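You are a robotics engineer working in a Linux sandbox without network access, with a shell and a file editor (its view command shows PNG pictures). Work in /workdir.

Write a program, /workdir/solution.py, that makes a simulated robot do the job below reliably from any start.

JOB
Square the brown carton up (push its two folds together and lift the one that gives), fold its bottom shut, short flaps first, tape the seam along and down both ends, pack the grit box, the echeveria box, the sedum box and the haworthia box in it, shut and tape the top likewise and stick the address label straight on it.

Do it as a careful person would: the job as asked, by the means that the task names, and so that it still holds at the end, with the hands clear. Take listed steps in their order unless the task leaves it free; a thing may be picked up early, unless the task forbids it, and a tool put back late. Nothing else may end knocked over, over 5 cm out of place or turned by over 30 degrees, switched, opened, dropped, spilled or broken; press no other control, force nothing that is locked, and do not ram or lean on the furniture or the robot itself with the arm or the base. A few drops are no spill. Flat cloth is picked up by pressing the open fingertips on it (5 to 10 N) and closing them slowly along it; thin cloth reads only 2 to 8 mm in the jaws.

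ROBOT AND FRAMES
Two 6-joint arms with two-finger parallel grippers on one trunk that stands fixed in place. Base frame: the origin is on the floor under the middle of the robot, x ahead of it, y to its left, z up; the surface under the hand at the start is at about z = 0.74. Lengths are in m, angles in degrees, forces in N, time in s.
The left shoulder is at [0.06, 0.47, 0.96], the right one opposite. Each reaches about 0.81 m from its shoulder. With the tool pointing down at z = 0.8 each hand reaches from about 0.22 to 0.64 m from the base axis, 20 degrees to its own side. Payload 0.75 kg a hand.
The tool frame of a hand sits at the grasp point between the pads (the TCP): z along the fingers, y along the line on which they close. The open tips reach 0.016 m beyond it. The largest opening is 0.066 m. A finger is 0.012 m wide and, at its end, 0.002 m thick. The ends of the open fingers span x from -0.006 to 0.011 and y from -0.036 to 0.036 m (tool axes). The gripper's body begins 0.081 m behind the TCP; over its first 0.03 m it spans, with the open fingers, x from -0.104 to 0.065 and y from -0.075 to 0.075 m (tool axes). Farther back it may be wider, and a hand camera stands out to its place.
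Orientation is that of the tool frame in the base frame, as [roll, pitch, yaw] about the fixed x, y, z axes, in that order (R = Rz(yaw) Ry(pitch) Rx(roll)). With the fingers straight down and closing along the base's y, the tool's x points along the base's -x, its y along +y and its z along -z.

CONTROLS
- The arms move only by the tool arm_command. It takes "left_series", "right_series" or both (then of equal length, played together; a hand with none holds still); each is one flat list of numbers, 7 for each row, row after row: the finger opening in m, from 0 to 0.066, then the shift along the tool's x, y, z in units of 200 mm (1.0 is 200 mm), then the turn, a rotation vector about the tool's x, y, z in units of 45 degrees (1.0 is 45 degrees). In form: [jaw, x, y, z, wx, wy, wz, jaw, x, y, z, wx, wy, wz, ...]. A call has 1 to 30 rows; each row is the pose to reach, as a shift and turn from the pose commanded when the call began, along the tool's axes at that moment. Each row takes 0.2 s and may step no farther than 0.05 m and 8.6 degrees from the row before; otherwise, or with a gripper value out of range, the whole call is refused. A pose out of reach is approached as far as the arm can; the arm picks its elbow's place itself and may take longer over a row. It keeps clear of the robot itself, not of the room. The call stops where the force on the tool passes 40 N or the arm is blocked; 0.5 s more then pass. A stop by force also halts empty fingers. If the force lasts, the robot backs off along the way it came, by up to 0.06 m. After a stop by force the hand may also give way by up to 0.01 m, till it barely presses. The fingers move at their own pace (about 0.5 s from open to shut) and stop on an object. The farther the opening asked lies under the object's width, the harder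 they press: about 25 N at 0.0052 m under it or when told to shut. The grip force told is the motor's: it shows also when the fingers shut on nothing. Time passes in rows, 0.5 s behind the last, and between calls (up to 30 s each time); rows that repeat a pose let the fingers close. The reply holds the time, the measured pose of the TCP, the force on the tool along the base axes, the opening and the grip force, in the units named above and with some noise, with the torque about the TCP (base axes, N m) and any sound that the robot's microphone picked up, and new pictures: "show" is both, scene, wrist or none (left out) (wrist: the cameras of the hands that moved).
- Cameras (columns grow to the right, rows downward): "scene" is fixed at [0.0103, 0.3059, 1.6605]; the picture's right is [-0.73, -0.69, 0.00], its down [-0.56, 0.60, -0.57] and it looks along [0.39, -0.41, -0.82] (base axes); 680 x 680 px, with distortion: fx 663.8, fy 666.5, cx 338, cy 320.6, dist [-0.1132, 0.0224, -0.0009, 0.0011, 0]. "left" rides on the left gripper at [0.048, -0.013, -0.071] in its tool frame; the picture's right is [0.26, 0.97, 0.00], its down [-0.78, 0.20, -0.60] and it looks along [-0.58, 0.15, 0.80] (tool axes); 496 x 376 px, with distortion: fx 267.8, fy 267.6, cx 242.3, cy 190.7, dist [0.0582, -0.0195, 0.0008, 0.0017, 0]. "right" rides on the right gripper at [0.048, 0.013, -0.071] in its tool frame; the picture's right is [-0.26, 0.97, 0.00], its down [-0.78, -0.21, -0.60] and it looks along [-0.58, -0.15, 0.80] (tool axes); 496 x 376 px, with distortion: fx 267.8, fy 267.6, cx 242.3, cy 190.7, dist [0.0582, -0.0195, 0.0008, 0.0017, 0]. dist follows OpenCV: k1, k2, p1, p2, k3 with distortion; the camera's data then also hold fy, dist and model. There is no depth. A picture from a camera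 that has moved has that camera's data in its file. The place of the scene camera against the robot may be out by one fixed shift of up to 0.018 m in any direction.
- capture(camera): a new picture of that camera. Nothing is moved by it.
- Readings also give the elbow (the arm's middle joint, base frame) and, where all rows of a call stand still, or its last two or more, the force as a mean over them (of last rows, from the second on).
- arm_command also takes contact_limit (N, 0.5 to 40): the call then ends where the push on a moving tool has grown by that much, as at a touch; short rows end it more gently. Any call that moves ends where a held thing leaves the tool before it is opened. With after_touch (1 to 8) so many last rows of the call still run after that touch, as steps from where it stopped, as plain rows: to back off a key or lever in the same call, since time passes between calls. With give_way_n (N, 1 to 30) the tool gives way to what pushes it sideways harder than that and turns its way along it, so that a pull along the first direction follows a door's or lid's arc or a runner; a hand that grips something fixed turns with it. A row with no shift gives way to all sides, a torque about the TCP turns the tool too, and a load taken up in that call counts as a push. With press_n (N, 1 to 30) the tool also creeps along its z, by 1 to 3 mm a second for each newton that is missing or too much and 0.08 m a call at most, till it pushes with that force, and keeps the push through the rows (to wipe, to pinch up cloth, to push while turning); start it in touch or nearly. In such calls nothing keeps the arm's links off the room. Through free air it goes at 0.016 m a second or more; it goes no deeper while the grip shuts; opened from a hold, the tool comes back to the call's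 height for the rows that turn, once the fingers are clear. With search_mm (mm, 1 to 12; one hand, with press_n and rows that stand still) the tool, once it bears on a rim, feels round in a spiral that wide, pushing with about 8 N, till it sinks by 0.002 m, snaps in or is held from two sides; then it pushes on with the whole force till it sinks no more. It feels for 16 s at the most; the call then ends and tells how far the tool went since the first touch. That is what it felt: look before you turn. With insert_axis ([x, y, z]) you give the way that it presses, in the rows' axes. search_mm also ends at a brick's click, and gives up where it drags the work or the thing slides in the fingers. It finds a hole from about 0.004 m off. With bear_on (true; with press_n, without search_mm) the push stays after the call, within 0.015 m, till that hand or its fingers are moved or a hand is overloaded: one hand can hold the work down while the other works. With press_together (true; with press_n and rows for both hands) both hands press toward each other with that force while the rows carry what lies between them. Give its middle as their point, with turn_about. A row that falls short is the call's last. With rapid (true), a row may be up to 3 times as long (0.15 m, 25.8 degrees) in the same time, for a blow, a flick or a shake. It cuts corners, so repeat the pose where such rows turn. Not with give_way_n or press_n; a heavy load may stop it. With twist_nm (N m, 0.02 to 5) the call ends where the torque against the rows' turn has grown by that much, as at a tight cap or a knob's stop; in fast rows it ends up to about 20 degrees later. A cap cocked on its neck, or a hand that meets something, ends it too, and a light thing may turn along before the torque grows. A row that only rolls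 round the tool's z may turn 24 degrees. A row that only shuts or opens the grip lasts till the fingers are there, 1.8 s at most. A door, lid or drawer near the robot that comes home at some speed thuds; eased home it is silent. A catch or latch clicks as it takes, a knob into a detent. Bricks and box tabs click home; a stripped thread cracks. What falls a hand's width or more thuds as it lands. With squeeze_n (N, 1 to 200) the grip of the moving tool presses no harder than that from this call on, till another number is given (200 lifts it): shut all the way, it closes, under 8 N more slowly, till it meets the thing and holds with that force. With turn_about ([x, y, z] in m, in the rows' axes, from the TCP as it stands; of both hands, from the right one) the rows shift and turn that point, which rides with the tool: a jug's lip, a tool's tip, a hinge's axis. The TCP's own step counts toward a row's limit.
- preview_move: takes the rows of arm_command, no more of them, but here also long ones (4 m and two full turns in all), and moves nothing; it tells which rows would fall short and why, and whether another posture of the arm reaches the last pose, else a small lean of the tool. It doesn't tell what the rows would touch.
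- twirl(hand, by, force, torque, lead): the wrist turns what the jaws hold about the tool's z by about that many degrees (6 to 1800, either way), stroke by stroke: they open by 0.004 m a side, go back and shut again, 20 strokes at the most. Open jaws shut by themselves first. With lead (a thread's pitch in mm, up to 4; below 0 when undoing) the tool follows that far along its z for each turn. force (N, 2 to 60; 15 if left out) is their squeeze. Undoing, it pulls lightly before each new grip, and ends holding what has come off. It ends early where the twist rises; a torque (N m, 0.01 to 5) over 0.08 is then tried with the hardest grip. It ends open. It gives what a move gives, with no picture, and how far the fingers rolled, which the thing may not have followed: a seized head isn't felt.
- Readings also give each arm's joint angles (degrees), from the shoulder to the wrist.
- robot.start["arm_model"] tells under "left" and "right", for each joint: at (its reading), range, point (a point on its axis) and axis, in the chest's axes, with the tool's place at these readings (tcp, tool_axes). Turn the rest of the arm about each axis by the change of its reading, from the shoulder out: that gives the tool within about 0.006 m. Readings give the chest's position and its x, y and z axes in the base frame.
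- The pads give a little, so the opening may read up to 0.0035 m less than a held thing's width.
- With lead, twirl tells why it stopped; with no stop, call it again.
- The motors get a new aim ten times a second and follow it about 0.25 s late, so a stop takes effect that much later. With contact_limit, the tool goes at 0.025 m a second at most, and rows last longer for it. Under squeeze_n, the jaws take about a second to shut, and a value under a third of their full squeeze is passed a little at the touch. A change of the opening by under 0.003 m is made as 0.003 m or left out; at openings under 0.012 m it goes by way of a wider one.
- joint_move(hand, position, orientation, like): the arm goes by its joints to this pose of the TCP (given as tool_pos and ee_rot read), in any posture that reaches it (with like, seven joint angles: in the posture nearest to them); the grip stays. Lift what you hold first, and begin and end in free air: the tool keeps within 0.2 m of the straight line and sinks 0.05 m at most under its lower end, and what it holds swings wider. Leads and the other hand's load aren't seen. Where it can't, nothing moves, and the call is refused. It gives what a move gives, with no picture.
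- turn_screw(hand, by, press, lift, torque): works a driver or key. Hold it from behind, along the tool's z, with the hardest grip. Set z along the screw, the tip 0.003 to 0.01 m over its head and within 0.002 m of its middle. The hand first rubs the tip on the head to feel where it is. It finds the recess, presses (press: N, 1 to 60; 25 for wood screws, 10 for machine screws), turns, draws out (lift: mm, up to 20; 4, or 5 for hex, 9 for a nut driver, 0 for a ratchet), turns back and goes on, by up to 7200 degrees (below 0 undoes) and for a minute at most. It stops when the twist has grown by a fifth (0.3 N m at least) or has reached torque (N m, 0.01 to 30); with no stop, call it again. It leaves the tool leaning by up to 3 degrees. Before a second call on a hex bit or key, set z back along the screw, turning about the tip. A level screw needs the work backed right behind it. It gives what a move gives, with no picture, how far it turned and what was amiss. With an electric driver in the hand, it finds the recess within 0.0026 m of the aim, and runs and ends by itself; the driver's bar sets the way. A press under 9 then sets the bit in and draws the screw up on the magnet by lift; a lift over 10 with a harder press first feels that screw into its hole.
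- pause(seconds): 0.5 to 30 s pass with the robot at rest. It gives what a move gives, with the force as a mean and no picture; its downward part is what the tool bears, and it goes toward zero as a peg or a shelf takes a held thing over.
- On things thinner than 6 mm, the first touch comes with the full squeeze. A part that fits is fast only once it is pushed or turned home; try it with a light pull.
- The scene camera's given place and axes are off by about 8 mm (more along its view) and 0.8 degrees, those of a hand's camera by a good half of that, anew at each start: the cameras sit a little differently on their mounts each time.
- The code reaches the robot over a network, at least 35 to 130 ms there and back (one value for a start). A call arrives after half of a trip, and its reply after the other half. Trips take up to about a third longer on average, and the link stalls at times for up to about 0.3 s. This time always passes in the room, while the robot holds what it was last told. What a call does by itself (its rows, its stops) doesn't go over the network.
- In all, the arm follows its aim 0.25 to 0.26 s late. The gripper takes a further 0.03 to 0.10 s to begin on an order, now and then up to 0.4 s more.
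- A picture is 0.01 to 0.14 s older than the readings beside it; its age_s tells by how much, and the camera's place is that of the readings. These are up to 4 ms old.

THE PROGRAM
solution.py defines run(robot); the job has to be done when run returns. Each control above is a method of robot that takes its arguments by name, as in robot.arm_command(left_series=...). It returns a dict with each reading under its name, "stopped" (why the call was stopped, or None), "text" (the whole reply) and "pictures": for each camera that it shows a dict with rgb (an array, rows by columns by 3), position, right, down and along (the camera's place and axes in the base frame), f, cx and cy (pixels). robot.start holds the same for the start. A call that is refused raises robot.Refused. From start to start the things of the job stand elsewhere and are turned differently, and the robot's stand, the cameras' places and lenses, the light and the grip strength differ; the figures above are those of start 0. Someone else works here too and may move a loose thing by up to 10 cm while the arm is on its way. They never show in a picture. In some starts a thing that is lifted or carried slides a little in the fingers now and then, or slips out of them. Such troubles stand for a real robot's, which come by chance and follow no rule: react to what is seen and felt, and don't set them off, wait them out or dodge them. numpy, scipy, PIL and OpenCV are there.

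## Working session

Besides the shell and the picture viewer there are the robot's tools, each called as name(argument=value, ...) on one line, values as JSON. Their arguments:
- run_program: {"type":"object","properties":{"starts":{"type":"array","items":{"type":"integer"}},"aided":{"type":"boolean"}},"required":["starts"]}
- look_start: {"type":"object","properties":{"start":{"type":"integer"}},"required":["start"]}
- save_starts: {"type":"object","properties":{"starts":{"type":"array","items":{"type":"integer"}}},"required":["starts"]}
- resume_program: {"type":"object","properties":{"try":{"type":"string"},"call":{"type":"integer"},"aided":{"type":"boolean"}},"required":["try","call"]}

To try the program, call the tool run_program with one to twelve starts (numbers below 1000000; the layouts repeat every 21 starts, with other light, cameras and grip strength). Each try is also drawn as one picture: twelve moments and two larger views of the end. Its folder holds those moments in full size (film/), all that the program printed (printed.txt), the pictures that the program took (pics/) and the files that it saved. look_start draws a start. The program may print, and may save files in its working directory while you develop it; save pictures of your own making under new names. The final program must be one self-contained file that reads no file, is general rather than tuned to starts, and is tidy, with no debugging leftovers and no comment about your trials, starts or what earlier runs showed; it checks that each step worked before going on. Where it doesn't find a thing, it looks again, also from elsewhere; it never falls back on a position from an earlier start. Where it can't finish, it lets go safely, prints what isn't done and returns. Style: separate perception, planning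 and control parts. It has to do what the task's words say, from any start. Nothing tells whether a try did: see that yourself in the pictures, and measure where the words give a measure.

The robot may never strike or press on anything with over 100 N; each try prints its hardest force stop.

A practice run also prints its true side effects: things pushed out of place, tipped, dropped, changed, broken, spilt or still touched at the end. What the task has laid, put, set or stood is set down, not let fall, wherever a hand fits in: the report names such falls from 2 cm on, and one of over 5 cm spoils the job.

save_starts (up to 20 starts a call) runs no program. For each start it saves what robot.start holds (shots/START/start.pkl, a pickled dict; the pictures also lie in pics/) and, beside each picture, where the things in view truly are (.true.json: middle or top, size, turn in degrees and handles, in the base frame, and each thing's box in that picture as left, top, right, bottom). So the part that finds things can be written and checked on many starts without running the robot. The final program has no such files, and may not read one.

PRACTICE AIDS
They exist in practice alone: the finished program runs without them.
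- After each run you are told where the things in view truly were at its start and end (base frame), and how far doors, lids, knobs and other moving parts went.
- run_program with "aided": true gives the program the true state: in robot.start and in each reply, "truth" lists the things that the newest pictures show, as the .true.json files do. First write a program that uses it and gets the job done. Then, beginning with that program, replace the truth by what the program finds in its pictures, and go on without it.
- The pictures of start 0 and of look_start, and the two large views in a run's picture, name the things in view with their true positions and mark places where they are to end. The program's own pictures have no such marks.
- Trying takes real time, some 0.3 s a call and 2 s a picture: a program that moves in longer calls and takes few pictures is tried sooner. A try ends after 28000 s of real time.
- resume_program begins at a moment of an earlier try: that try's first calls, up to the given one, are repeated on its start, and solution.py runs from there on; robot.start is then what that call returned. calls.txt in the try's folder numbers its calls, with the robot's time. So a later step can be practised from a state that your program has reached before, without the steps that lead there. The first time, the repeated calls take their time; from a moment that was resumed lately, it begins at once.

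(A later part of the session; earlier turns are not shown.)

```bash
cd /workdir; cat src/2c_matching.py src/2d_finding.py
```

```text
# ----------------------------------------------------------------------------
# Perception: matching shapes to pictures
# ----------------------------------------------------------------------------

# A colour is a stretch in the plane of View.colours, from its pale to its deep end, and a width.
COLOURS = {"table": ((-0.06, -0.13), (-0.11, -0.27), 0.06),
           "card": ((0.06, -0.27), (0.34, -0.5), 0.08),
           "white": ((0.0, 0.0), (0.05, -0.12), 0.05),
           "green": ((-0.17, -0.38), (-0.32, -0.64), 0.06),
           "yellow": ((0.01, -0.4), (0.17, -1.2), 0.085),
           "pink": ((0.13, 0.02), (0.5, -0.03), 0.08),
           "red": ((0.65, -0.08), (1.3, -0.25), 0.22),
           "orange": ((0.33, -0.62), (0.6, -1.05), 0.14)}


def likeness(view, colour):
    """How well each pixel has the colour, from 0 to 1; NaN where it is hidden."""
    if colour not in view.maps:
        pale, deep, width = COLOURS[colour]
        along = np.float32(deep) - np.float32(pale)
        off = view.colours[..., :2] - np.float32(pale)
        off -= np.clip(off @ along / (along @ along), 0, 1)[..., None] * along
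        view.maps[colour] = 1 / (1 + ((off ** 2).sum(-1) / width ** 2) ** 2)
        if colour == "white":
            brightness = view.colours[..., 2]
            table = np.median(np.r_[brightness[likeness(view, "table") > 0.5], 5])
            view.maps[colour] *= np.clip((brightness - min(table, 5.25)) / 0.2, 0, 1)
    return view.maps[colour]


def placed(poses, points):
    """The points of a shape for each pose of x, y and yaw on the table."""
    poses = np.reshape(poses, (-1, 1, 3))
    flat = (poses[..., 0] + 1j * poses[..., 1]
            + np.exp(1j * np.radians(poses[..., 2])) * (points[:, 0] + 1j * points[:, 1]))
    return np.stack([flat.real, flat.imag, np.broadcast_to(TABLE + points[:, 2], flat.shape)], -1)


def seen_mean(samples):
    """The mean over the views that show each point, drawn to 0 where few do."""
    total = count = 0
    for values in samples:
        total, count = total + np.nan_to_num(values), count + np.isfinite(values)
    return total / (count + 0.3)


def colour_share(views, colour, poses, points):
    """For each pose, the share of the points that show in the colour."""
    points = placed(poses, points)
    return seen_mean(view.sample(likeness(view, colour), points) for view in views).mean(-1)


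def edge_contrast(views, size, poses, reach, wary=0.7):
    """For each pose, how clearly the edges on all four sides of a block show, from 0 to 1.
    Edges that have the table on their inner side count for less, by the share `wary`."""
    half = vec(size[0], size[1], 0) / 2
    rim, out = np.array([(rz(turn) @ vec(1, t, 0) * half, rz(turn)[:, 0] * reach)
                         for turn in (0, 90, 180, 270)
                         for t in np.linspace(-0.8, 0.8, 6)]).transpose(1, 0, 2)
    top = [placed(poses, rim + size[2] * UP + side * out) for side in (-1, 1)]
    foot = [placed(poses, rim + shift) for shift in (reach * UP, out)]

    def contrast(view, inner, outer):
        step = view.sample(view.colours, inner) - view.sample(view.colours, outer)
        step = np.sqrt(step ** 2 @ np.float32([1, 1, 0.6]))
        return step / (step + 0.2) * (1 - wary * view.sample(likeness(view, "table"), inner))

    def contrasts():
        for view in views:
            yield contrast(view, *top)
            if size[2] < 0.05:
                faced = (unit(view.p - foot[1]) * (top[1] - top[0])).sum(-1) > 0.4 * reach
                yield np.where(faced, contrast(view, *foot), math.nan)

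    sides = seen_mean(contrasts()).reshape(len(top[0]), 4, -1).mean(-1)
    return np.sqrt(sides + 0.02).mean(-1) ** 2


def silhouette(view, solids):
    """The pixels that convex solids cover, each given by its corners."""
    mask = np.zeros(view.free.shape, np.uint8)
    for corners in solids:
        depth = ((corners - view.p) @ view.R[2] - 0.015)[:, None]
        ahead = depth[:, 0] > 0
        if ahead.any():
            if not ahead.all():
                a, b, da, db = corners[ahead, None], corners[~ahead], depth[ahead, None], depth[~ahead]
                corners = np.vstack([a[:, 0], *(a + (b - a) * da / (da - db))])
            cv2.fillConvexPoly(mask, cv2.convexHull(np.int32(16 * view.project(corners))), 1, shift=4)
    return mask


def total(image, mask):
    return cv2.mean(image, mask)[0] * cv2.countNonZero(mask)


def climb(score, start, steps, halvings=4):
    """The values near `start` with the highest score, by a pattern search."""
    best = np.array(start, float)
    height = score(best)
    for moves in (np.diag(steps) / 2 ** k for k in range(halvings + 1)):
        for _ in range(12):
            before = best
            for move in moves:
                for trial in (best + move, best - move):
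                    if (value := score(trial)) > height:
                        best, height = trial, value
                        break
            if best is before:
                break
            while (value := score(2 * best - before)) > height:
                before, best, height = best, 2 * best - before, value
    return best


def poses_round(centre, reach, step, yaws):
    offsets = np.arange(-round(reach / step), round(reach / step) + 1) * step
    return grid_points(centre[0] + offsets, centre[1] + offsets, yaws)


def leading(poses, scores, count):
    order = np.argsort(-scores)[:count]
    return poses[order], scores[order]


def peaks(poses, scores, count):
    """The best poses, with their scores, round each of a few places that lie apart."""
    while count and len(poses):
        near = np.linalg.norm(poses[:, :2] - poses[np.argmax(scores), :2], axis=1) < 0.05
        yield leading(poses[near], scores[near], 1000)
        poses, scores, count = poses[~near], scores[~near], count - 1


def facing(views, point, count=8):
    """The views that show the point from nearest."""
    shown = [view for view in views if np.isfinite(view.sample(view.colours, point[None])).all()]
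    return sorted(shown, key=lambda view: norm(view.p - point) / view.K[0, 0])[:count] or views
# ----------------------------------------------------------------------------
# Perception: finding the things
#
# Each finder returns the thing and its sureness, which is over 1 where it truly shows.
# ----------------------------------------------------------------------------

def find_table(views):
    """The table, by its near, left and right edges."""
    def edge(steps, points):
        shown = seen_mean(view.sample(likeness(view, "table"), points) for view in views)
        return steps[np.argmax(np.cumsum(np.percentile(shown, 70, axis=1) - 0.35))]

    xs, ys = np.arange(0.4, 0.15, -0.005), np.arange(0.2, 0.9, 0.005)
    near = edge(xs, grid_points(xs, np.linspace(-0.6, 0.3, 60), [TABLE]).reshape(len(xs), -1, 3))
    left, right = (side * edge(ys, grid_points(side * ys, np.linspace(0.36, 0.66, 30), [TABLE])
                               [:, [1, 0, 2]].reshape(len(ys), -1, 3)) for side in (1, -1))
    return Block(vec(near + 0.35, (left + right) / 2, TABLE - 0.5), np.eye(3),
                 vec(0.7, left - right, 1))


def fit_top(views, size, poses, weights=1.0):
    """The pose near one of these at which a block's top face shows best, and its contrast."""
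    pose = poses[np.argmax(edge_contrast(views, size, poses, 0.005) * weights)]
    for reach in (0.003, 0.0015):
        pose = climb(lambda pose: edge_contrast(views, size, pose, reach)[0], pose,
                     (reach, reach, 1000 * reach), 2)
    return pose, edge_contrast(views, size, pose, 0.003, 0.2)[0]


def find_box(views, poses, colour, size):
    """Glare may bleach a box, so white counts a little for every colour."""
    inside = Block(size[2] * 0.55 * UP, np.eye(3), size * vec(0.75, 0.6, 0.6)).lattice(0.03)
    body = Block(size[2] / 2 * UP, np.eye(3), size - 0.006).lattice(0.03)

    def fit(poses, shares):
        near = facing(views, standing_at(poses[0], size).centre)
        solid = 1 - colour_share(near, "table", poses, body)
        pose, contrast = fit_top(near, size, poses, (shares + 0.5) * solid ** 2)
        shown = {c: colour_share(near, c, pose, body)[0] for c in BOX_COLOURS.values()}
        rival = max(shown[c] for c in shown if c not in (colour, "white"))
        lead = (0.14 if colour == "white" else shown[colour]) - rival
        return standing_at(pose, size), contrast / 0.39 * np.clip(1 + 4 * lead, 0.3, 1.15), lead

    shares = colour_share(views, colour, poses, inside) + colour_share(views, "white", poses, inside) / 4
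    return max((fit(*peak) for peak in peaks(poses, shares, 4)),
               key=lambda found: min(found[1], 1.3) + found[2])[:2]


def find_label(views, poses, height):
    """The white label at this height; on its dark feeder, its y points away from its free end."""
    white = grid_points((-0.027, 0.027), (-0.044, -0.01, 0.025), [height])
    dark = grid_points((-0.048, 0.048), (0, 0.035, 0.07), [height])
    shares = colour_share(views, "white", poses, white) - sum(
        colour_share(views, colour, poses, dark) for colour in ("white", "table"))
    poses, shares = leading(poses, shares, 1500)
    views = facing(views, vec(*poses[0][:2], TABLE + height))
    pose, contrast = fit_top(views, vec(*LABEL[:2], height), poses, np.maximum(shares, 0) + 0.1)
    return Block(vec(*pose[:2], TABLE + height), rz(pose[2]), LABEL), contrast / 0.38


def fit_card(views, model, starts, steps):
    """The values, near one of the starts, for which the model's blocks best cover the card."""
    evidence = [np.nan_to_num(1.3 * likeness(view, "card") - 0.7 * likeness(view, "table") - 0.3)
                for view in views]

    def masks(values):
        solids = [block.corners() for block in model(values)]
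        return [silhouette(view, solids) for view in views]

    def score(values):
        return sum(map(total, evidence, masks(values)))

    values = climb(score, max(starts, key=score), steps)
    area = sum(np.count_nonzero(mask & view.free) for mask, view in zip(masks(values), views))
    return values, score(values) / (0.6 * area + 1000)


def find_flat(views, poses):
    inside = grid_points(np.linspace(-0.17, 0.17, 5), np.linspace(-0.11, 0.11, 4), [FLAT[2]])
    starts = leading(poses, colour_share(views, "card", poses, inside), 20)[0]
    pose, sureness = fit_card(facing(views, vec(*starts[0][:2], TABLE)),
                              lambda pose: [standing_at(pose, FLAT)], starts, (0.008, 0.008, 3))
    return standing_at((*pose[:2], wrap(pose[2] + 80, 180) - 80), FLAT), sureness


def find_carton(views, carton, free_flaps=(), rigid=False):
    """The opened carton, within a hand's width of where it is thought to be."""
    def shaped(values):
        changed = replace(carton, pose=values[:3], skew=carton.skew if rigid else values[3])
        return changed.with_flaps(dict(zip(free_flaps, np.minimum(values[4:], 90))))

    centred = replace(carton, pose=np.zeros(3)).plates()
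    inside = np.vstack([plate.lattice(0.12) for plate in centred]) * vec(0.9, 0.9, 1) - TABLE * UP
    poses = poses_round(carton.pose, 0.12, 0.015, carton.pose[2] + np.arange(-30, 31, 10))
    poses = [carton.pose, *leading(poses, colour_share(views, "card", poses, inside), 20)[0]]
    shape = [] if rigid else [carton.skew] + [carton.flaps[side] for side in free_flaps]
    values, sureness = fit_card(views, lambda values: shaped(values).plates(),
                                [np.r_[pose, shape] for pose in poses],
                                [0.006, 0.006, 3, 4, 8, 8, 8, 8][:3 + len(shape)])
    return shaped(values), sureness


def fit_gun(views, model, start, steps):
    """The gun of the model whose red and orange parts best cover such pixels."""
    evidence = [[np.nan_to_num(likeness(view, colour) - 0.4) for colour in ("red", "orange")]
                for view in views]

    def masks(gun, view):
        roll, hub, handle = (gun.centre + part @ gun.R.T for part in (GUN_ROLL, GUN_HUB, GUN_HANDLE))
        red = silhouette(view, [handle, hub] if (view.p - hub[0]) @ gun.R[:, 2] > 0 else [handle])
        return red, cv2.subtract(silhouette(view, [roll]), red)

    def score(gun):
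        return sum(sum(map(total, images, masks(gun, view))) for images, view in zip(evidence, views))

    gun = model(climb(lambda values: score(model(values)), start, steps))
    area = sum(np.count_nonzero(sum(masks(gun, view)) & view.free) for view in views)
    return gun, score(gun) / (0.25 * area + 200)


def find_gun(views, poses):
    red = np.vstack([grid_points(np.linspace(-0.145, -0.045, 5), [-0.017], [0.04]),
                     vec(0.037, 0.009, 0.053) + 0.026 * RING[::6]])
    start = poses[np.argmax(colour_share(views, "red", poses, red))]
    return fit_gun(facing(views, vec(*start[:2], TABLE + GUN[2]), 4),
                   lambda pose: standing_at(pose, GUN), start, (0.006, 0.006, 4))


def find_held_gun(view, tool, held):
    """The gun in the tool's axes; between flat fingers it can only shift, and droop."""
    def model(values):
        R = held.R @ ry(values[3])
        centre = held.at(*GUN_GRIP) + R @ (values[:3] - GUN_GRIP)
        return Block(tool.p + tool.R @ centre, tool.R @ R, GUN)

    gun, sureness = fit_gun([view], model, np.zeros(4), (0.004, 0.002, 0.003, 3))
    return Block((gun.centre - tool.p) @ tool.R, tool.R.T @ gun.R, GUN), sureness


class Scene:
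    """What is known of the table and of the things on it."""
    GRIDS = {"flat": (0.015, 180, 7.5), "gun": (0.012, 360, 7.5), "label": (0.008, 360, 10)}

    def __init__(self):
        self.table = None
        self.things = {}
        self.carton = None

    def blocks(self, *without):
        blocks = [block for name, block in self.things.items() if name not in without]
        if "label" in self.things and "feeder" not in without:
            blocks.append(feeder_of(self.things["label"]))
        if self.carton and "carton" not in without:
            blocks += self.carton.plates()
        return blocks

    def search(self, name, views, poses):
        if name == "flat":
            return find_flat(views, poses)
        if name == "gun":
            return find_gun(views, poses)
        if name == "label":
            return find_label(views, poses, FEEDER[2])
        size = self.things[name].size if name in self.things else BOX_SIZES[name]
        return find_box(views, poses, BOX_COLOURS[name], size)

    def find(self, name, views, reach=None):
        """Search the free table for a thing, or only so far round its last place."""
        step, period, turn = self.GRIDS.get(name, (0.008, 180, 15))
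        centre = self.things[name].centre if reach else vec(0.5, -0.15)
        places = poses_round(centre, reach or 0.68, step, [TABLE - 0.1])
        places = places[(self.table.distance(places) < 0) & (places[:, 0] < 0.72)]
        for block in self.blocks(name, "feeder" if name == "label" else name):
            places = places[block.distance(places * vec(1, 1, 0) + block.centre[2] * UP) > 0.012]
        yaws = np.arange(0, period, turn)
        poses = np.c_[np.repeat(places[:, :2], len(yaws), 0), np.tile(yaws, len(places))]
        block, sureness = self.search(name, views, poses) if len(poses) else (None, 0)
        if sureness > 1:
            self.things[name] = block
        return sureness > 1

    def refit(self, name, views):
        """The thing close to its known place, and its sureness."""
        known = self.things[name]
        return self.search(name, views, poses_round(known.centre, 0.012, 0.004,
                                                    known.yaw + np.arange(-12, 13, 6)))

    def uncluttered(self, views):
        """The views without the carton, which may hide other things."""
        solids = [plate.corners() for plate in self.carton.plates()] if self.carton else []
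        return [view.without(silhouette(view, solids) > 0) for view in views]

    def update(self, views):
        """Search anew for what no longer shows where it was."""
        views = self.uncluttered(views)
        for name, known in self.things.items():
            shown = sum(np.isfinite(view.sample(view.colours, known.corners())[:, 0]) for view in views)
            if shown.min() > 0 and name != "flat":
                block, sureness = self.refit(name, views)
                if sureness < 1.1:
                    self.find(name, views, 0.13)
                elif not is_near(pose_of(block), pose_of(known), 0.005, 5):
                    self.things[name] = block
```

```bash
cd /workdir; cat src/3a_body.py src/3c_boxes.py
```

```text
# ----------------------------------------------------------------------------
# Planning: the robot's shape, clearances and postures
# ----------------------------------------------------------------------------

def finger_points(jaw, side, depths=(0, 0.015, 0.035, 0.055, 0.075, 0.095)):
    """Points on the edges of one wedge-shaped finger, in the tool's axes."""
    return np.array([(0.0025 + sx * (0.006 + 0.305 * min(d, 0.075)),
                      side * (jaw / 2 + across), TIP - d)
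                     for d in depths for sx in (-1, 1)
                     for across in (0.07 * d, 0.002 + 0.384 * min(d, 0.08))])


RAIL = grid_points((-0.035, 0.015), np.linspace(-0.072, 0.072, 7), (-0.081, -0.115))
HOUSING = np.array([(x, y, z) for x, z in ((-0.064, -0.113), (-0.083, -0.104), (-0.102, -0.095),
                                           (-0.118, -0.122), (-0.08, -0.145))
                    for y in (-0.022, 0, 0.022)])
LENS = grid_points((0.04, 0.066), (-0.024, 0.024), (-0.078, -0.1))


PLATFORM = Block(vec(-0.12, 0, 0.8), np.eye(3), vec(0.6, 1.24, 0.066))
SHOULDER_LIFT = vec(0, 1, 0, 0, 0, 0)
SWEEP = np.radians(vec(0.55, 0.55, 0.45, 0.18, 0.22, 0.08))


@lru_cache
def gripper_points(jaw):
    return np.vstack([finger_points(jaw, -1), finger_points(jaw, 1), RAIL, HOUSING, LENS])


def body_spheres(hand, q, jaw, cargo=np.zeros((0, 3))):
    """Centres and radii of spheres that outline an arm, its gripper and what that holds."""
    tcp, R, elbow, wrist = forward(hand, q)
    hard = np.vstack([gripper_points(round(jaw, 3)), cargo])
    links = np.vstack([np.linspace(tcp - 0.135 * R[:, 2], wrist, 3),
                       np.linspace(wrist, elbow, 8)[1:],
                       np.linspace(elbow, SHOULDER[hand], 6)[1:-1]])
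    return (np.vstack([tcp + hard @ R.T, links]),
            np.r_[np.zeros(len(hard)), np.full(len(links), 0.04)])


class Room:
    """What one arm has to keep clear of: blocks, the table and the spheres of the other arm."""

    def __init__(self, blocks, spheres=None):
        blocks = [PLATFORM, *blocks]
        self.centres = np.array([block.centre for block in blocks])[:, None]
        self.axes = np.array([block.R for block in blocks])
        self.halves = np.array([block.size for block in blocks])[:, None] / 2
        self.spheres = spheres

    def gap(self, points, radii, table=True):
        d = np.abs((points - self.centres) @ self.axes) - self.halves
        gaps = (np.linalg.norm(np.maximum(d, 0), axis=-1) + np.minimum(d.max(-1), 0)).min(0)
        if table:
            gaps = np.minimum(gaps, points[:, 2] - TABLE)
        if self.spheres is not None:
            gaps = np.minimum(gaps, (cdist(points, self.spheres[0]) - self.spheres[1]).min(1) - 0.015)
        return float((gaps - radii).min())


def follow(hand, goals, first):
    """Joint angles along the goals, from those of the first; None if the arm cannot follow."""
    path = [first]
    for goal in goals[1:]:
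        if path[-1] is None:
            return None
        path.append(inverse_near(hand, goal.p, goal.R, path[-1]))
    return None if path[-1] is None else np.array(path)


def ease(path):
    """How comfortable a joint path is: degrees left to the limits and to the straight wrist."""
    if path is None:
        return -math.inf
    return min(min(joint_margin(q) for q in path) - 5, np.abs(path[:, 4]).min() - 6)


def best_posture(hand, goals):
    """The first joint angles of the easier way to follow the goals, and its ease."""
    paths = [follow(hand, densified(goals), inverse(hand, goals[0].p, goals[0].R, flipped))
             for flipped in (False, True)]
    path = max(paths, key=lambda path: min(ease(path), 20))
    return (None if path is None else path[0]), ease(path)


def merit(hand, way, room, spaced=False):
    """How well the arm follows the goals clear of the room: 1 at best, under 0 if it cannot.
    Goals that are `spaced` closely enough are checked without those between them."""
    best = -math.inf
    for flipped in (False, True):
        first = inverse(hand, way[0].p, way[0].R, flipped)
        if best < 1 and joint_margin(first) > 5:
            path = follow(hand, way if spaced else densified(way), first)
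            if ease(path) > max(0, 10 * best):
                gap = min(room.gap(*body_spheres(hand, q, way[0].jaw)) for q in path)
                best = max(best, min(1, ease(path) / 10, (gap - 0.003) / 0.012))
    return best


def steps_between(a, b, shift, turn):
    return max(1, math.ceil(norm(b.p - a.p) / shift - 1e-6),
               math.ceil(norm(turn_of(a.R.T @ b.R)) / turn - 1e-6))


def between(a, b, count):
    """`count` evenly spaced goals from just after a up to b."""
    turn = turn_of(a.R.T @ b.R)
    return [Goal(a.p + (b.p - a.p) * t, a.R @ turned(turn * t), b.jaw,
                 a.push + (b.push - a.push) * t, a.twist + (b.twist - a.twist) * t)
            for t in np.arange(1, count + 1) / count]


def densified(goals, shift=0.03, turn=10):
    out = [goals[0]]
    for a, b in zip(goals, goals[1:]):
        out += between(a, b, steps_between(a, b, shift, turn))
    return out


def joint_way(hand, postures, jaw):
    """Goals along straight lines between joint postures."""
    path = postures[:1]
    for a, b in zip(postures, postures[1:]):
        path += list(np.linspace(a, b, 2 + int(np.abs((b - a) * SWEEP).sum() / 0.045))[1:])
    return [Goal(*forward(hand, q)[:2], jaw) for q in path]


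def find_way(start, end, gap, margin=0.025):
    """Joint angles that lead from start to end in straight legs, with `gap(q)` over the margin
    but for the ends; None if none are found. Two random trees grow toward each other."""
    ends = [(q, gap(q) - 0.002) for q in (start, end)]
    rng = np.random.default_rng(0)

    def is_free(a, b):
        for q in np.linspace(a, b, 2 + int(np.abs((b - a) * SWEEP).sum() / 0.02))[:0:-1]:
            if gap(q) < min(margin, *(g + 0.1 * np.abs((q - e) * SWEEP).sum() for e, g in ends)):
                return False
        return True

    def grow(tree, target):
        nodes = np.array([branch[-1] for branch in tree])
        branch = tree[int(np.abs((nodes - target) * SWEEP).sum(1).argmin())]
        for q in np.linspace(branch[-1], target,
                             2 + int(np.abs((target - branch[-1]) * SWEEP).sum() / 0.12))[1:]:
            if not is_free(branch[-1], q):
                return branch, False
            branch = branch + [q]
            tree.append(branch)
        return branch, True

    if is_free(start, end):
        return [end]
    for first, last in sorted(itertools.product((0, 8, 16, 24), repeat=2), key=sum)[1:]:
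        way = [start, start - first * SHOULDER_LIFT, end - last * SHOULDER_LIFT, end]
        if all(map(is_free, way, way[1:])):
            return [b for a, b in zip(way, way[1:]) if (a != b).any()]
    trees = [[[start]], [[end]]]
    for attempt in range(400):
        k = attempt % 2
        target = (start + (end - start) * rng.random() - 15 * SHOULDER_LIFT
                  + rng.normal(size=6) * vec(15, 20, 20, 20, 20, 20) * (1 + attempt / 150))
        mine, _ = grow(trees[k], np.clip(target, JOINT_LOW + 6, JOINT_HIGH - 6))
        other, met = grow(trees[1 - k], mine[-1])
        if met:
            way, legs = (mine + other[-2::-1])[::1 - 2 * k], []
            while len(way) > 1:
                way = way[next((i for i in range(len(way) - 1, 1, -1)
                                if abs(way[i][4]) > 5 and is_free(way[0], way[i])), 1):]
                legs.append(way[0])
            return legs
    return None


def stops_between(start, end, stride):
    """Joint angles that divide a leg, clear of the straight wrist if that can be done."""
    least = 1 + int(np.abs((end - start) * SWEEP).sum() / stride)
    return max((np.linspace(start, end, 1 + count)[1:] for count in range(least, least + 3)),
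               key=lambda stops: min(8, np.abs(stops[:, 4]).min()))


def hide_robot(view, q, jaw):
    """Mark the pixels of a view that the arms cover."""
    covered = np.zeros(view.free.shape, np.uint8)

    def cover(points):
        local = (points - view.p) @ view.R.T
        shown = local[:, 2] > np.maximum(0.004, 0.62 * np.hypot(local[:, 0], local[:, 1]))
        if shown.sum() > 2:
            cv2.fillConvexPoly(covered, cv2.convexHull(view.project(points[shown]).astype(int)), 1)

    ball = unit(grid_points((-1, 0.01, 1), (-1, 0.01, 1), (-1, 0.01, 1)))
    for hand in HANDS:
        tcp, R, elbow, wrist = forward(hand, q[hand])
        parts = []
        for side in (-1, 1):
            edges = finger_points(jaw[hand], side, np.linspace(0, 0.095, 20)).reshape(-1, 4, 3)
            parts.append(np.linspace(edges[:, :, None], edges[:, None], 8).reshape(-1, 3))
        if hand != view.name:
            parts += [RAIL, HOUSING, LENS]
            for a, b, radius in ((tcp - 0.125 * R[:, 2], wrist, 0.045), (wrist, elbow, 0.045),
                                 (elbow, SHOULDER[hand], 0.055)):
                cover((np.linspace(a, b, 6)[:, None] + radius * ball).reshape(-1, 3))
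        for part in parts:
            cover(tcp + part @ R.T)
    view.free &= cv2.dilate(covered, np.ones((7, 7) if view.name == "scene" else (15, 15))) == 0
# ----------------------------------------------------------------------------
# Planning: where and how the boxes are taken and put
# ----------------------------------------------------------------------------

@dataclass(frozen=True)
class Grasp:
    """The fingers across a box's width: how they are turned against its length, leaned along
    it and tilted across it, and how far they are from its middle."""
    turn: float
    lean: float
    tilt: float = 0.0
    offset: float = 0.0

    def way(self, box):
        axes = box.R @ rz(self.turn)
        R = axes @ rx(self.tilt) @ aim(0, self.lean)
        down = tip_goal(box.centre + axes @ vec(self.offset, 0, 0.015 * sin(abs(self.tilt)) - 0.001),
                        R, OPEN)
        return [down.shifted(0.025 * UP - 0.05 * R[:, 2]), down]

    def span(self, size):
        """The opening that the box needs."""
        askew = abs(wrap(self.turn, 180))
        return (size[1] + 0.02 * sin(askew)) / cos(askew) + size[2] / 2 * sin(abs(self.tilt))

    def settled(self):
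        """The grasp once the fingers have drawn the box partly square."""
        return replace(self, tilt=self.tilt / 2, turn=self.turn - wrap(self.turn, 180) / 2)

    def held(self, size):
        """The box in the tool's axes."""
        down = self.settled().way(Block(np.zeros(3), np.eye(3), size))[-1]
        return Block(-down.p @ down.R, down.R.T, size)


BOX_SQUEEZE, PACKING_LEAN = 10, -6
MOVING_GRASPS = {Grasp(flip + askew, lean, tilt, -shift * np.sign(lean)):
                 abs(lean) / 150 + abs(tilt) / 30 + abs(askew) / 35 + 12 * shift
                 for flip in (0, 180) for askew in (0, 12, -12, 24, -24) for tilt in (0, 12, -12)
                 for lean in (0, 10, 20, 30, 40, 50, 58, -10, -20, -30) for shift in (0.018, 0)}
PACKING_GRASPS = {Grasp(flip, PACKING_LEAN + more, 0, 0.011): abs(more) / 30
                  for flip in (0, 180) for more in (0, -7, 7, -14, 14)}


def rated_grasps(hand, box, grasps, room):
    """The grasps that the hand can take, each with its merit less its cost, best first."""
    merits = {grasp: merit(hand, grasp.way(box), room, True) for grasp in grasps
              if grasp.span(box.size) < OPEN - 0.004}
    return sorted(((value - grasps[grasp], grasp) for grasp, value in merits.items() if value > 0),
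                  key=lambda pair: -pair[0])


def free_spots(size, table, room, xs, ys, margin):
    """Places on the table where a box stands clear of the room."""
    spots = (Block(vec(x, y, TABLE + size[2] / 2), rz(yaw), size)
             for x, y, yaw in grid_points(xs, ys, range(0, 180, 15))
             if table.distance(vec(x, y, table.centre[2])) < -0.035)
    return [spot for spot in spots if room.gap(spot.lattice(), 0, table=False) > margin]


def handover_spots(size, table, room):
    """Places from which the right hand can pack a box, each with its merit."""
    rated = ((rated_grasps("right", spot, PACKING_GRASPS, room), spot)
             for spot in free_spots(size, table, room, np.arange(0.29, 0.5, 0.02),
                                    np.arange(0.01, 0.14, 0.02), 0.02))
    return [(grasps[0][0], spot) for grasps, spot in rated if grasps]


def spare_spots(box, table, room):
    """Places to keep a box, rated by how near they are to it and to the left hand."""
    spots = free_spots(box.size, table, room, np.arange(0.29, 0.6, 0.03),
                       np.arange(0.02, 0.45, 0.03), 0.03)
    return [(-norm(spot.centre - box.centre) - 2 * max(0.5, norm(spot.centre - SHOULDER["left"])),
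             spot) for spot in spots]


def best_transfer(box, spots, room):
    """The hand, grasp and place that best take a box to one of the rated spots; or None."""
    best, best_value = None, -math.inf
    spots = sorted(spots, key=lambda pair: -pair[0])
    for hand in HANDS:
        for value, grasp in rated_grasps(hand, box, MOVING_GRASPS, room)[:10]:
            for worth, spot in spots:
                if value + worth < best_value + 0.02:
                    break
                for place in (spot, replace(spot, R=spot.R @ rz(180))):
                    landing = merit(hand, grasp.settled().way(place), room, True)
                    total = value + worth + landing - 1 - abs(wrap(place.yaw - box.yaw)) / 900
                    if landing > 0 and total > best_value:
                        best, best_value = (hand, grasp, place), total
    return best


def packing_way(rim, slot, held):
    """From over the carton down to one of its four places. The fingers widen toward the hand,
    so it tilts to the middle, with its camera's housing that way too."""
    end = (1, -1)[slot % 2]
    tilt, ys = (16, (0.012, 0.026, 0.036, 0.037)) if slot < 2 else (-4, (-0.02, -0.03, -0.03, -0.022))
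    R = rim.R @ rx(tilt) @ aim(90 + 90 * end, PACKING_LEAN)
    floor = TABLE + CARD - (held.corners() @ R[2]).min() + R[2, 2] * TIP - rim.centre[2]
    return [tip_goal(rim.at(x * end, y, floor + rise), R, 0.0)
            for x, y, rise in zip((0.024, 0.034, 0.039, 0.039), ys, (0.188, 0.1, 0.03, 0))]
```

```bash
cd /workdir; cat src/3b_plans.py
```

```text
# ----------------------------------------------------------------------------
# Planning: the hands' ways through each step
# ----------------------------------------------------------------------------

SURVEY = {
    "left": [(50, 40, 60, -20, 110, 45), (50, 35, 65, -25, 45, 90), (50, 30, 85, -75, 25, 30),
             (70, -5, 115, -55, 65, -45), (75, 25, 95, -70, 90, -115), (35, 25, 65, -15, 95, -95),
             (-15, -20, 150, -110, -70, -155), (50, -15, 140, 0, 20, 90),
             (55, 35, 70, 140, -45, 95)],
    "right": [(65, 35, 55, -10, 90, 0), (60, 45, 55, -60, 85, 30), (35, 45, 65, 70, 60, 50),
              (60, 40, 55, 120, -75, 50), (25, -10, 145, 145, 20, -20), (-20, 15, 95, 75, 75, 0),
              (20, 5, 105, -15, 25, 5), (65, 0, 125, -125, 20, -70), (40, 40, 55, -145, -55, 140)]}
OVERVIEWS = [("right", 0.46, -0.22, 20, 60, 0.38), ("right", 0.5, -0.48, 45, 55, 0.36),
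             ("right", 0.46, -0.55, -10, 65, 0.35), ("left", 0.46, -0.1, -45, 50, 0.42),
             ("left", 0.5, 0.14, -25, 65, 0.36), ("left", 0.38, 0.28, -15, 70, 0.36)]
PARKED = {"left": vec(-5, -20, 105, 0, 85, -5), "right": vec(-5, -20, 105, 0, 85, -5)}
BOARD = Block(vec(0.87, -0.2, 0.87), np.eye(3), vec(0.32, 0.9, 0.3))
WORK_PLACE = Block(vec(0.405, -0.155, TABLE), rz(-48), np.zeros(3))
WORK_AREA = [Block(WORK_PLACE.centre, WORK_PLACE.R, vec(0.25, 0.22, 0.2)),
             Block(vec(0.29, -0.01, TABLE), np.eye(3), vec(0.12, 0.12, 0.2))]
GUN_CARRIED = vec(-2, -10, 113, 0, 77, 0)
END = {"left": -1, "right": 1}


def viewpoint(target, azimuth, dip, distance):
    """A pose that shows the target to the hand's camera, beyond the fingertips."""
    R = aim(azimuth, 44 - dip)
    return Goal(target - distance * aim(azimuth, 90 - dip)[:, 2] - R @ vec(0.048, 0, -0.071),
                R, OPEN)


def best_viewpoint(hand, target, room):
    """A pose from which the hand sees the target against the table."""
    toward = heading(target - SHOULDER[hand])
    goals = (viewpoint(target, toward + SIDE[hand] * aside, dip, distance)
             for aside in (25, 0, -25) for dip in (48, 60, 36, 72) for distance in (0.4, 0.33))
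    for goal in goals:
        if merit(hand, [goal], room) >= 1:
            return goal
    raise Failure(f"the {hand} hand cannot look at {np.round(target, 2)}")


def easiest(hand, ways):
    return max(ways, key=lambda way: best_posture(hand, way)[1])


def goals_of(legs, hand):
    """A motion is a list of legs; each holds a speed and the goals of the hands that move."""
    return [goal for leg in legs for goal in leg.get(hand, [])]


def lower_wall(flat):
    """The middle of the long wall that the flat carton lies on."""
    return Block(flat.at(-WIDTH / 2, 0, -FLAT[2] / 2), flat.R, np.zeros(3))


def squaring_lane(flat):
    """The room that the carton and the left hand take up while it is squared."""
    return Block(flat.at(-0.06, 0, 0), flat.R, vec(0.49, 0.26, 0.2))


def slide_track(flat, place):
    return [standing_at(pose, FLAT) for pose in np.linspace(pose_of(flat), pose_of(place), 4)[1:]]


def clash(blocks, others, margin):
    return any(block.distance(other.lattice(0.02)).min() < margin
               for block in blocks for other in others)


def squaring_place(flat, fixtures, boxes):
    """The flat carton's best place for squaring: in both hands' reach, clear of the fixtures,
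    near to where it lies, and with few boxes to be put aside. None if there is none."""
    def cost(place):
        x, y, yaw = pose_of(lower_wall(place))
        shift = norm(place.centre - flat.centre) + abs(place.yaw - flat.yaw) / 700
        awkward = max(0, abs(x - 0.425) - 0.02) + max(0, abs(y + 0.15) - 0.04)
        awkward += max(0, abs(yaw + 80) - 12) / 500
        return (shift + 0.02 * (shift > 0) + 5 * awkward
                + 0.05 * sum(clash([squaring_lane(place)], [box], 0) for box in boxes))

    def is_clear(place):
        base, room = lower_wall(place), Room(fixtures)
        leaning = Carton("lying", pose_of(base) - 0.075 * base.R[:, 0], 45).plates()
        return (not clash(slide_track(flat, place), fixtures, 0.004 * (place is not flat))
                and not clash(leaning + [standing_at(pose_of(base), vec(0.27, FLAT[1], 0.15))],
                              fixtures, 0.004)
                and all(merit(hand, [goal.shifted(0.016 * UP) for goal in way], room, True) > 0.5
                        for hand, way in (("left", [fold_stop(base)]),
                                          ("right", [fold_pusher(base, 0.278, 0, 0)]))))

    places = [standing_at((*(vec(x, y, 0) + rz(yaw)[:, 0] * WIDTH / 2)[:2], yaw), FLAT)
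              for x, y, yaw in grid_points(np.arange(0.405, 0.47, 0.015),
                                           np.arange(-0.2, -0.07, 0.015), range(-98, -59, 6))]
    return next(filter(is_clear, sorted([flat] + places, key=cost)), None)


def sliding_legs(flat, place):
    """The open right fingertips pressing on the flat carton and drawing it to its place."""
    def way(lean, roll, across):
        def on(block, force):
            return touch_goal(block.at(0.012, across, 0.002), UP,
                              aim(block.yaw + 90, lean, roll), force, OPEN)

        return [on(flat, 0).shifted(0.08 * UP), on(flat, 0).shifted(0.015 * UP), on(flat, 0),
                on(flat, 8), on(place, 8), on(place, 0), on(place, 0).shifted(0.08 * UP)]

    goals = max((way(*how) for how in ((0, 0, 0), (8, 0, 0), (10, 0, -0.03), (20, 0, -0.035))),
                key=lambda way: min(best_posture("right", way)[1], 15))
    return [dict(right=goals[:2], speed=0.1), dict(right=goals[2:6], speed=0.03, spin=12),
            dict(right=goals[6:], speed=0.1)]


def fold_stop(base, force=0.0, jaw=0.0037):
    """The left fingers on the table as a stop for the left fold. They stand so far apart
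    that the upper one meets the fold between its two layers, where a push opens it best."""
    return tip_goal(base.at(-0.114, 0, 0.002), aim(base.yaw, 35, -90), jaw,
                    0.8 * force * base.R[:, 0] - 8 * UP)


def fold_pusher(base, x, z, force, lean=8, down=0):
    return tip_goal(base.at(x, 0, z), aim(base.yaw + 180, lean, 90), 0.0,
                    -force * base.R[:, 0] - down * UP)


def fold_lifter(base, angle, most=15):
    """The right fingers leading the right fold round its arc."""
    force = np.interp(angle, (12, 28, 40, 55), (most, 10, 5, 3))
    lean = np.interp(angle, (78, 90), (8, -24))
    low = np.interp(angle, (6, 60, 78), (0.003, 0.004, 0.022))
    overhang = 21 - lean
    return fold_pusher(base, 0.114 + 0.147 * cos(angle) + low * sin(overhang),
                       0.002 + 0.147 * sin(angle) - low * cos(overhang), force, lean)


def pushing_legs(base, jaw):
    """Both hands coming down beside the flat carton and pushing its folds together."""
    left = replace(base, centre=base.at(-0.007, 0, 0))
    stop, beside = fold_stop(left, 0, jaw), fold_pusher(base, 0.278, 0.001, 0, down=4)
    return [dict(speed=0.08, left=[stop.shifted(rise * UP) for rise in (0.08, 0.012)],
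                 right=[beside.shifted(rise * UP) for rise in (0.08, 0.012)]),
            dict(speed=0.02, left=[stop], right=[beside]),
            dict(speed=0.015, left=[fold_stop(left, force, jaw) for force in (0, 6, 11)],
                 right=[fold_pusher(left, 0.266, 0.001, 0, down=2),
                        fold_pusher(left, 0.262, 0.002, 6), fold_pusher(left, 0.261, 0.004, 11)])]


def lifting_leg(base, jaw, angles, most=15):
    lift = [fold_lifter(base, angle, most) for angle in angles]
    return dict(speed=0.025, left=[fold_stop(base, norm(goal.push), jaw) for goal in lift], right=lift)


def overbending_way(base, start, most):
    """The right fingers leaning the opened carton far past square, since its creases spring back."""
    return [fold_lifter(base, angle) for angle in np.linspace(start, most, 7)]


def standing_ways(rim, place):
    """The ways into the lying carton's near mouth, and on to stand it with that mouth up."""
    tube = Block(rim.at(0, 0, -HEIGHT / 2), rim.R, vec(LENGTH + 0.005, WIDTH + 0.006, FLAT[1]))
    turn = wrap(place.yaw - tube.yaw)

    def pinch(tube, roll, jaw, back=0.0, tilt=0):
        return tip_goal(tube.at(0, WIDTH / 2, HEIGHT / 2 - 0.017 + back),
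                        tube.R @ rx(-tilt) @ aim(0, 0, roll), jaw)

    def on_the_way(t, lift):
        moved = Block(tube.centre + (place.centre - tube.centre) * t,
                      rz(turn * t) @ tube.R @ rx(-90 * t), tube.size)
        moved.centre[2] += TABLE + lift - moved.corners()[:, 2].min()
        return moved

    def ways(roll):
        return ([pinch(tube, roll, 0.05, 0.105, 25).shifted(0.08 * UP),
                 pinch(tube, roll, 0.05, 0.105, 25), pinch(tube, roll, 0.05, 0.05, 15),
                 pinch(tube, roll, 0.03, 0.02), pinch(tube, roll, 0.03)],
                [pinch(on_the_way(t, 0.015), roll, 0.0) for t in np.linspace(0, 1, 13)]
                + [pinch(on_the_way(1, 0), roll, 0.0)])

    enter, carry = max(map(ways, (0, 180)), key=lambda w: best_posture("right", w[0] + w[1])[1])
    down = carry[-1]
    leave = [Goal(down.p + UP * rise, turned(place.R[:, 1] * lean) @ down.R, 0.03)
             for rise, lean in ((0.02, 0), (0.105, 15))]
    return enter, carry, leave


def short_flap_way(rim, hand, most):
    """From outside a short flap, with it far into the carton, and back out."""
    end = END[hand]

    def at(angle, roll, away=0.0):
        reach = np.interp(angle, (0, 80), (0.062, 0.04))
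        normal = rim.way(end * cos(angle), 0, sin(angle))
        point = rim.at(end * (0.1065 - reach * sin(angle)), 0, reach * cos(angle))
        return touch_goal(point + normal * (CARD + away), normal,
                          aim(rim.yaw + 90 + 90 * end, np.interp(angle, (45, 110), (35, 18)), roll),
                          0 if away else np.interp(angle, (0, 45), (0, 6)))

    def way(roll):
        return ([at(0, roll, 0.025).shifted(rim.way(0.04 * end, 0, 0.04)), at(0, roll, 0.025)]
                + [at(angle, roll) for angle in np.linspace(0, most, 10)]
                + [at(75, roll, 0.01), at(60, roll, 0.02),
                   at(60, roll, 0.02).shifted(rim.way(0.06 * end, 0, 0.05))])

    return easiest(hand, map(way, (90, -90)))


def wedge_way(rim):
    """The open right fingers going down between the short flaps, to keep both under the rim."""
    def way(twist):
        down = touch_goal(rim.at(0, -0.032, -0.018), UP, aim(rim.yaw - 90 + twist, 0), 0, OPEN)
        return [down.shifted(0.115 * UP), down.shifted(0.04 * UP), down]

    return easiest("right", map(way, (-20, 20)))


def flap_pinch(rim, angle, jaw, back=0.0):
    """The left fingers round the far long flap's end, with that flap at the given angle."""
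    R = rim.R @ rx(angle)
    goal = tip_goal(rim.at(0, WIDTH / 2 - CARD / 2, 0) + R @ vec(-0.088 - back, 0, 0.052),
                    R @ aim(0, 75), jaw)
    return goal if jaw else replace(goal, push=-3 * UP, twist=rim.way(min(angle / 130, 0.3), 0, 0))


def against(pinch, pusher):
    """The pinch, bracing the carton against the other hand's level push."""
    force = -pusher.push * vec(1, 1, 0)
    return replace(pinch, push=pinch.push + force,
                   twist=pinch.twist + np.cross(pusher.tip - pinch.tip, force) * UP)


def near_flap_way(rim, start):
    """From outside the near long flap, with it down flat, and back out."""
    def at(angle, roll, away=0.0):
        reach = np.interp(angle, (-40, 0, 90), (0.055, 0.062, 0.05))
        normal = rim.way(0, -cos(angle), sin(angle))
        point = rim.at(np.interp(angle, (45, 80), (-0.035, 0.035)),
                       reach * sin(angle) - WIDTH / 2 + CARD, reach * cos(angle))
        return touch_goal(point + normal * (CARD + away), normal, aim(rim.yaw + 90, 25, roll),
                          0 if away else np.interp(angle - start, (0, 25), (0, 5)))

    outside = at(start, 90).shifted(rim.way(0, -0.04, 0))
    return ([outside.shifted(0.07 * UP), outside]
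            + [at(angle, 90) for angle in np.linspace(start, 90, 2 + int((90 - start) / 12))]
            + [at(90, 90).shifted(rim.way(0.02, -0.03, 0.06))])


def seam_press_way(rim):
    """The open left fingers laying both long flaps flat, near the left end."""
    down = touch_goal(rim.at(-0.065, 0, CARD), UP, aim(rim.yaw, 45), 12, OPEN)
    return [down.shifted(rim.way(0, 0.02, 0.1)), down.shifted(rim.way(0, 0.02, 0.06)),
            down.shifted(0.01 * UP, push=-4 * UP), down]


def steady_way(rim):
    """The left fingers bearing on the far long flap, clear of the gun's way."""
    down = touch_goal(rim.at(-0.05, 0.052, CARD), UP, aim(rim.yaw - 48, 55), 15)
    return [down.shifted(0.03 * UP), down.shifted(0.01 * UP), down]


def gun_grip(gun):
    return Goal(gun.at(*GUN_GRIP), aim(gun.yaw, 48, 180), 0.045)


def gripped_gun():
    """The gun in the tool's axes, as that grip should leave it."""
    R = aim(0, 49.5, 180).T
    return Block(R @ vec(0.046, 0.015, 0), R, GUN)


def carrying(held, place):
    """The goal that puts a thing, given in the tool's axes, at its place."""
    R = place.R @ held.R.T
    return Goal(place.centre - R @ held.centre, R, 0.0)


def gun_lift(grip):
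    """The ways from a grip on the lying gun up over it, and on to holding it for taping.
    The grip is turned a little where the wrist could not take it."""
    def posture(turn, rise=0.0):
        q = inverse("right", grip.p + rise * UP, rz(turn) @ grip.R)
        if q is None:
            raise Failure("the tape gun is out of reach")
        return q

    turn = max((0, 3, -3, 6, -6), key=lambda turn: min(joint_margin(posture(turn)), 8,
                                                       posture(turn, 0.015)[4]))
    low, raised = posture(turn), posture(turn, 0.015)
    high = raised - 10 * SHOULDER_LIFT
    return (joint_way("right", [low, raised, high], grip.jaw),
            joint_way("right", [high, high - 10 * SHOULDER_LIFT, GUN_CARRIED], 0.0))


def gun_goal(held, rim, x, z, pitch, push=(0, 0)):
    """The goal that puts the held gun's roller at x and z from the rim's middle.
    A positive pitch leans the handle to the left end."""
    R = rim.R @ ry(-pitch) @ frame(vec(0, -1, 0), vec(1, 0, 0)) @ held.R.T
    return Goal(rim.at(x, 0, z) - R @ held.at(*ROLLER), R, 0.0, rim.way(push[0], 0, push[1]))


def gun_way(held, rim, *stations):
    """Goals through stations of (x, z, pitch, push along x, push along z)."""
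    stations = np.array([station + (0,) * (5 - len(station)) for station in stations], float)
    rows = [stations[0]]
    for a, b in zip(stations, stations[1:]):
        rows += list(np.linspace(a, b, 2 + int(abs(b[2] - a[2]) / 7))[1:])
    return [gun_goal(held, rim, *row[:3], row[3:]) for row in rows]


WALL, TOP = 0.1255, 0.0145
TAPING = {
    "bring": [(0.2, 0.03, 0), (0.16, -0.05, -45)],
    "start": [(0.16, -0.05, -45), (WALL, -0.05, -45), (WALL, -0.05, -45, -7), (WALL, -0.04, -45, -7, 3),
              (WALL, 0.03, -20, -7, 2), (0.105, 0.036, -5, 0, 1), (0.09, 0.036, 10), (0.09, TOP, 15),
              (0.09, TOP, 15, 0, -7), (0.085, TOP, 15, -3, -7), (0.02, TOP, 5, -3, -7),
              (0.02, TOP, 5, 0, -7)],
    "finish": [(0.02, TOP, 5, -3, -7), (-0.095, TOP, 45, -3, -7), (-0.138, TOP, 56, -3, -6),
               (-0.138, -0.002, 58), (-WALL, -0.002, 58, 9), (-WALL, -0.01, 58, 9, -3),
               (-WALL, -0.046, 58, 9, -3), (-WALL, -0.046, 58, 9)],
    "cut": [(-WALL, -0.046, 58, 9), (-WALL, -0.044, 42, 6), (-WALL - 0.003, -0.042, 32, 6)],
    "leave": [(-WALL - 0.003, -0.042, 32, 6), (-0.155, -0.04, 30), (-0.165, 0.05, 30), (-0.15, 0.11, 30),
              (-0.05, 0.09, 10), (0.2, 0.06, 0)]}


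def turning_ways(rim, place):
    """The ways of both hands to clamp the carton's end walls, turn it over and set it down.
    The open left fingers roll it and the shut right ones are its pivot. The left ones hold
    only while they are nearly square to the wall, so it is first slid to where the wrist has room."""
    start, home = rim.at(0, 0, -0.06), place.at(0, 0, 0.063)
    aside, high, low = (place.at(0.065, 0, z) for z in (start[2] - TABLE, 0.18, 0.063))

    def clamp(centre, yaw, roll, lean, away=0.0):
        along = rz(yaw)[:, 0]
        reach, force = LENGTH / 2 + CARD + away, 0 if away else 9
        return (touch_goal(centre - reach * along, -along,
                           rz(yaw) @ ry(lean) @ rx(roll) @ aim(0, 90), force, OPEN),
                touch_goal(centre + reach * along, along, aim(yaw + 150, 55), force))

    steps = {"near": [clamp(start + 0.04 * UP, rim.yaw, -180, 45, 0.025),
                      clamp(start, rim.yaw, -180, 40, 0.008)],
             "clamp": [clamp(start, rim.yaw, -180, 40)],
             "lift": [clamp(aside, place.yaw, -180, 30), clamp(aside, place.yaw, -180, 11),
                      clamp(high, place.yaw, -180, 0)],
             "roll": [clamp(high, place.yaw, roll, 0) for roll in range(-165, 1, 15)],
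             "lower": [clamp(low + rise * UP, place.yaw, 0, lean)
                       for rise, lean in ((0.06, 6), (0.012, 11))],
             "down": [clamp(low - 0.002 * UP, place.yaw, 0, 11)],
             "slide": [clamp(centre - 0.002 * UP, place.yaw, 0, 35) for centre in (low, home)],
             "leave": [clamp(home, place.yaw, 0, 35, 0.008),
                       clamp(home + 0.06 * UP, place.yaw, 0, 40, 0.025)]}
    return {name: dict(zip(HANDS, map(list, zip(*pairs)))) for name, pairs in steps.items()}


def spreading_way(rim, hand):
    """From inside a long flap, with it outward and down, and back up."""
    side, most = -END[hand], 45 if hand == "left" else 72
    R = aim(rim.yaw + 5, 45, 30) if hand == "left" else aim(rim.yaw + 180, 20, -90)

    def at(angle, away=0.0):
        normal = rim.way(0, -side * cos(angle), sin(angle))
        reach = np.interp(angle, (0, 60), (0.062, 0.052))
        point = rim.at(0.015, side * (WIDTH / 2 + reach * sin(angle)), reach * cos(angle))
        return touch_goal(point + normal * (CARD / 2 + away), normal, R,
                          0 if away else np.interp(angle, (0, 24), (0, 6)))

    return ([at(0, 0.016).shifted(0.05 * UP), at(0, 0.016)]
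            + [at(angle) for angle in np.linspace(0, most, 7)]
            + [at(0.4 * most, 0.01), at(0.4 * most, 0.01).shifted(0.06 * UP)])


LABEL_SIDE, LABEL_BITE = 0.035, 0.013


def label_ways(label, rim, roll):
    """The left hand's ways to pinch the label's free end, peel it off, and lay it on a flap."""
    R = aim(label.yaw + 90, 76, roll)

    def at_feeder(back, rise, jaw):
        return tip_goal(label.at(0, LABEL_BITE - 0.05 - back, rise), R, jaw)

    def at_carton(back, rise, dip, jaw=0.0):
        return tip_goal(rim.at(LABEL_BITE - 0.05 - back, LABEL_SIDE, CARD + rise),
                        aim(rim.yaw, 90 - dip, roll), jaw)

    return {"enter": [at_feeder(0.05, 0.03, 0.035), at_feeder(0.03, 0.002, 0.035),
                      at_feeder(0, 0.001, 0.035)],
            "peel": [at_feeder(0.004, 0.015, 0.0), at_feeder(0.025, 0.045, 0.0),
                     at_feeder(0.07, 0.11, 0.0)],
            "bring": [at_carton(0, 0.085, 8)],
            "lay": [at_carton(-0.002, 0.035, 8), at_carton(0, 0.007, 22)],
            "leave": [at_carton(0, 0.008, 24, 0.008), at_carton(0.03, 0.012, 24, 0.008),
                      at_carton(0.07, 0.06, 24, 0.008)]}


def label_press(rim, x, jaw, force=5.0, rise=0.0):
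    """The right fingertips on the label."""
    return touch_goal(rim.at(x, LABEL_SIDE, CARD + rise), UP, aim(rim.yaw + 180, 25),
                      0 if rise else force, jaw)
```

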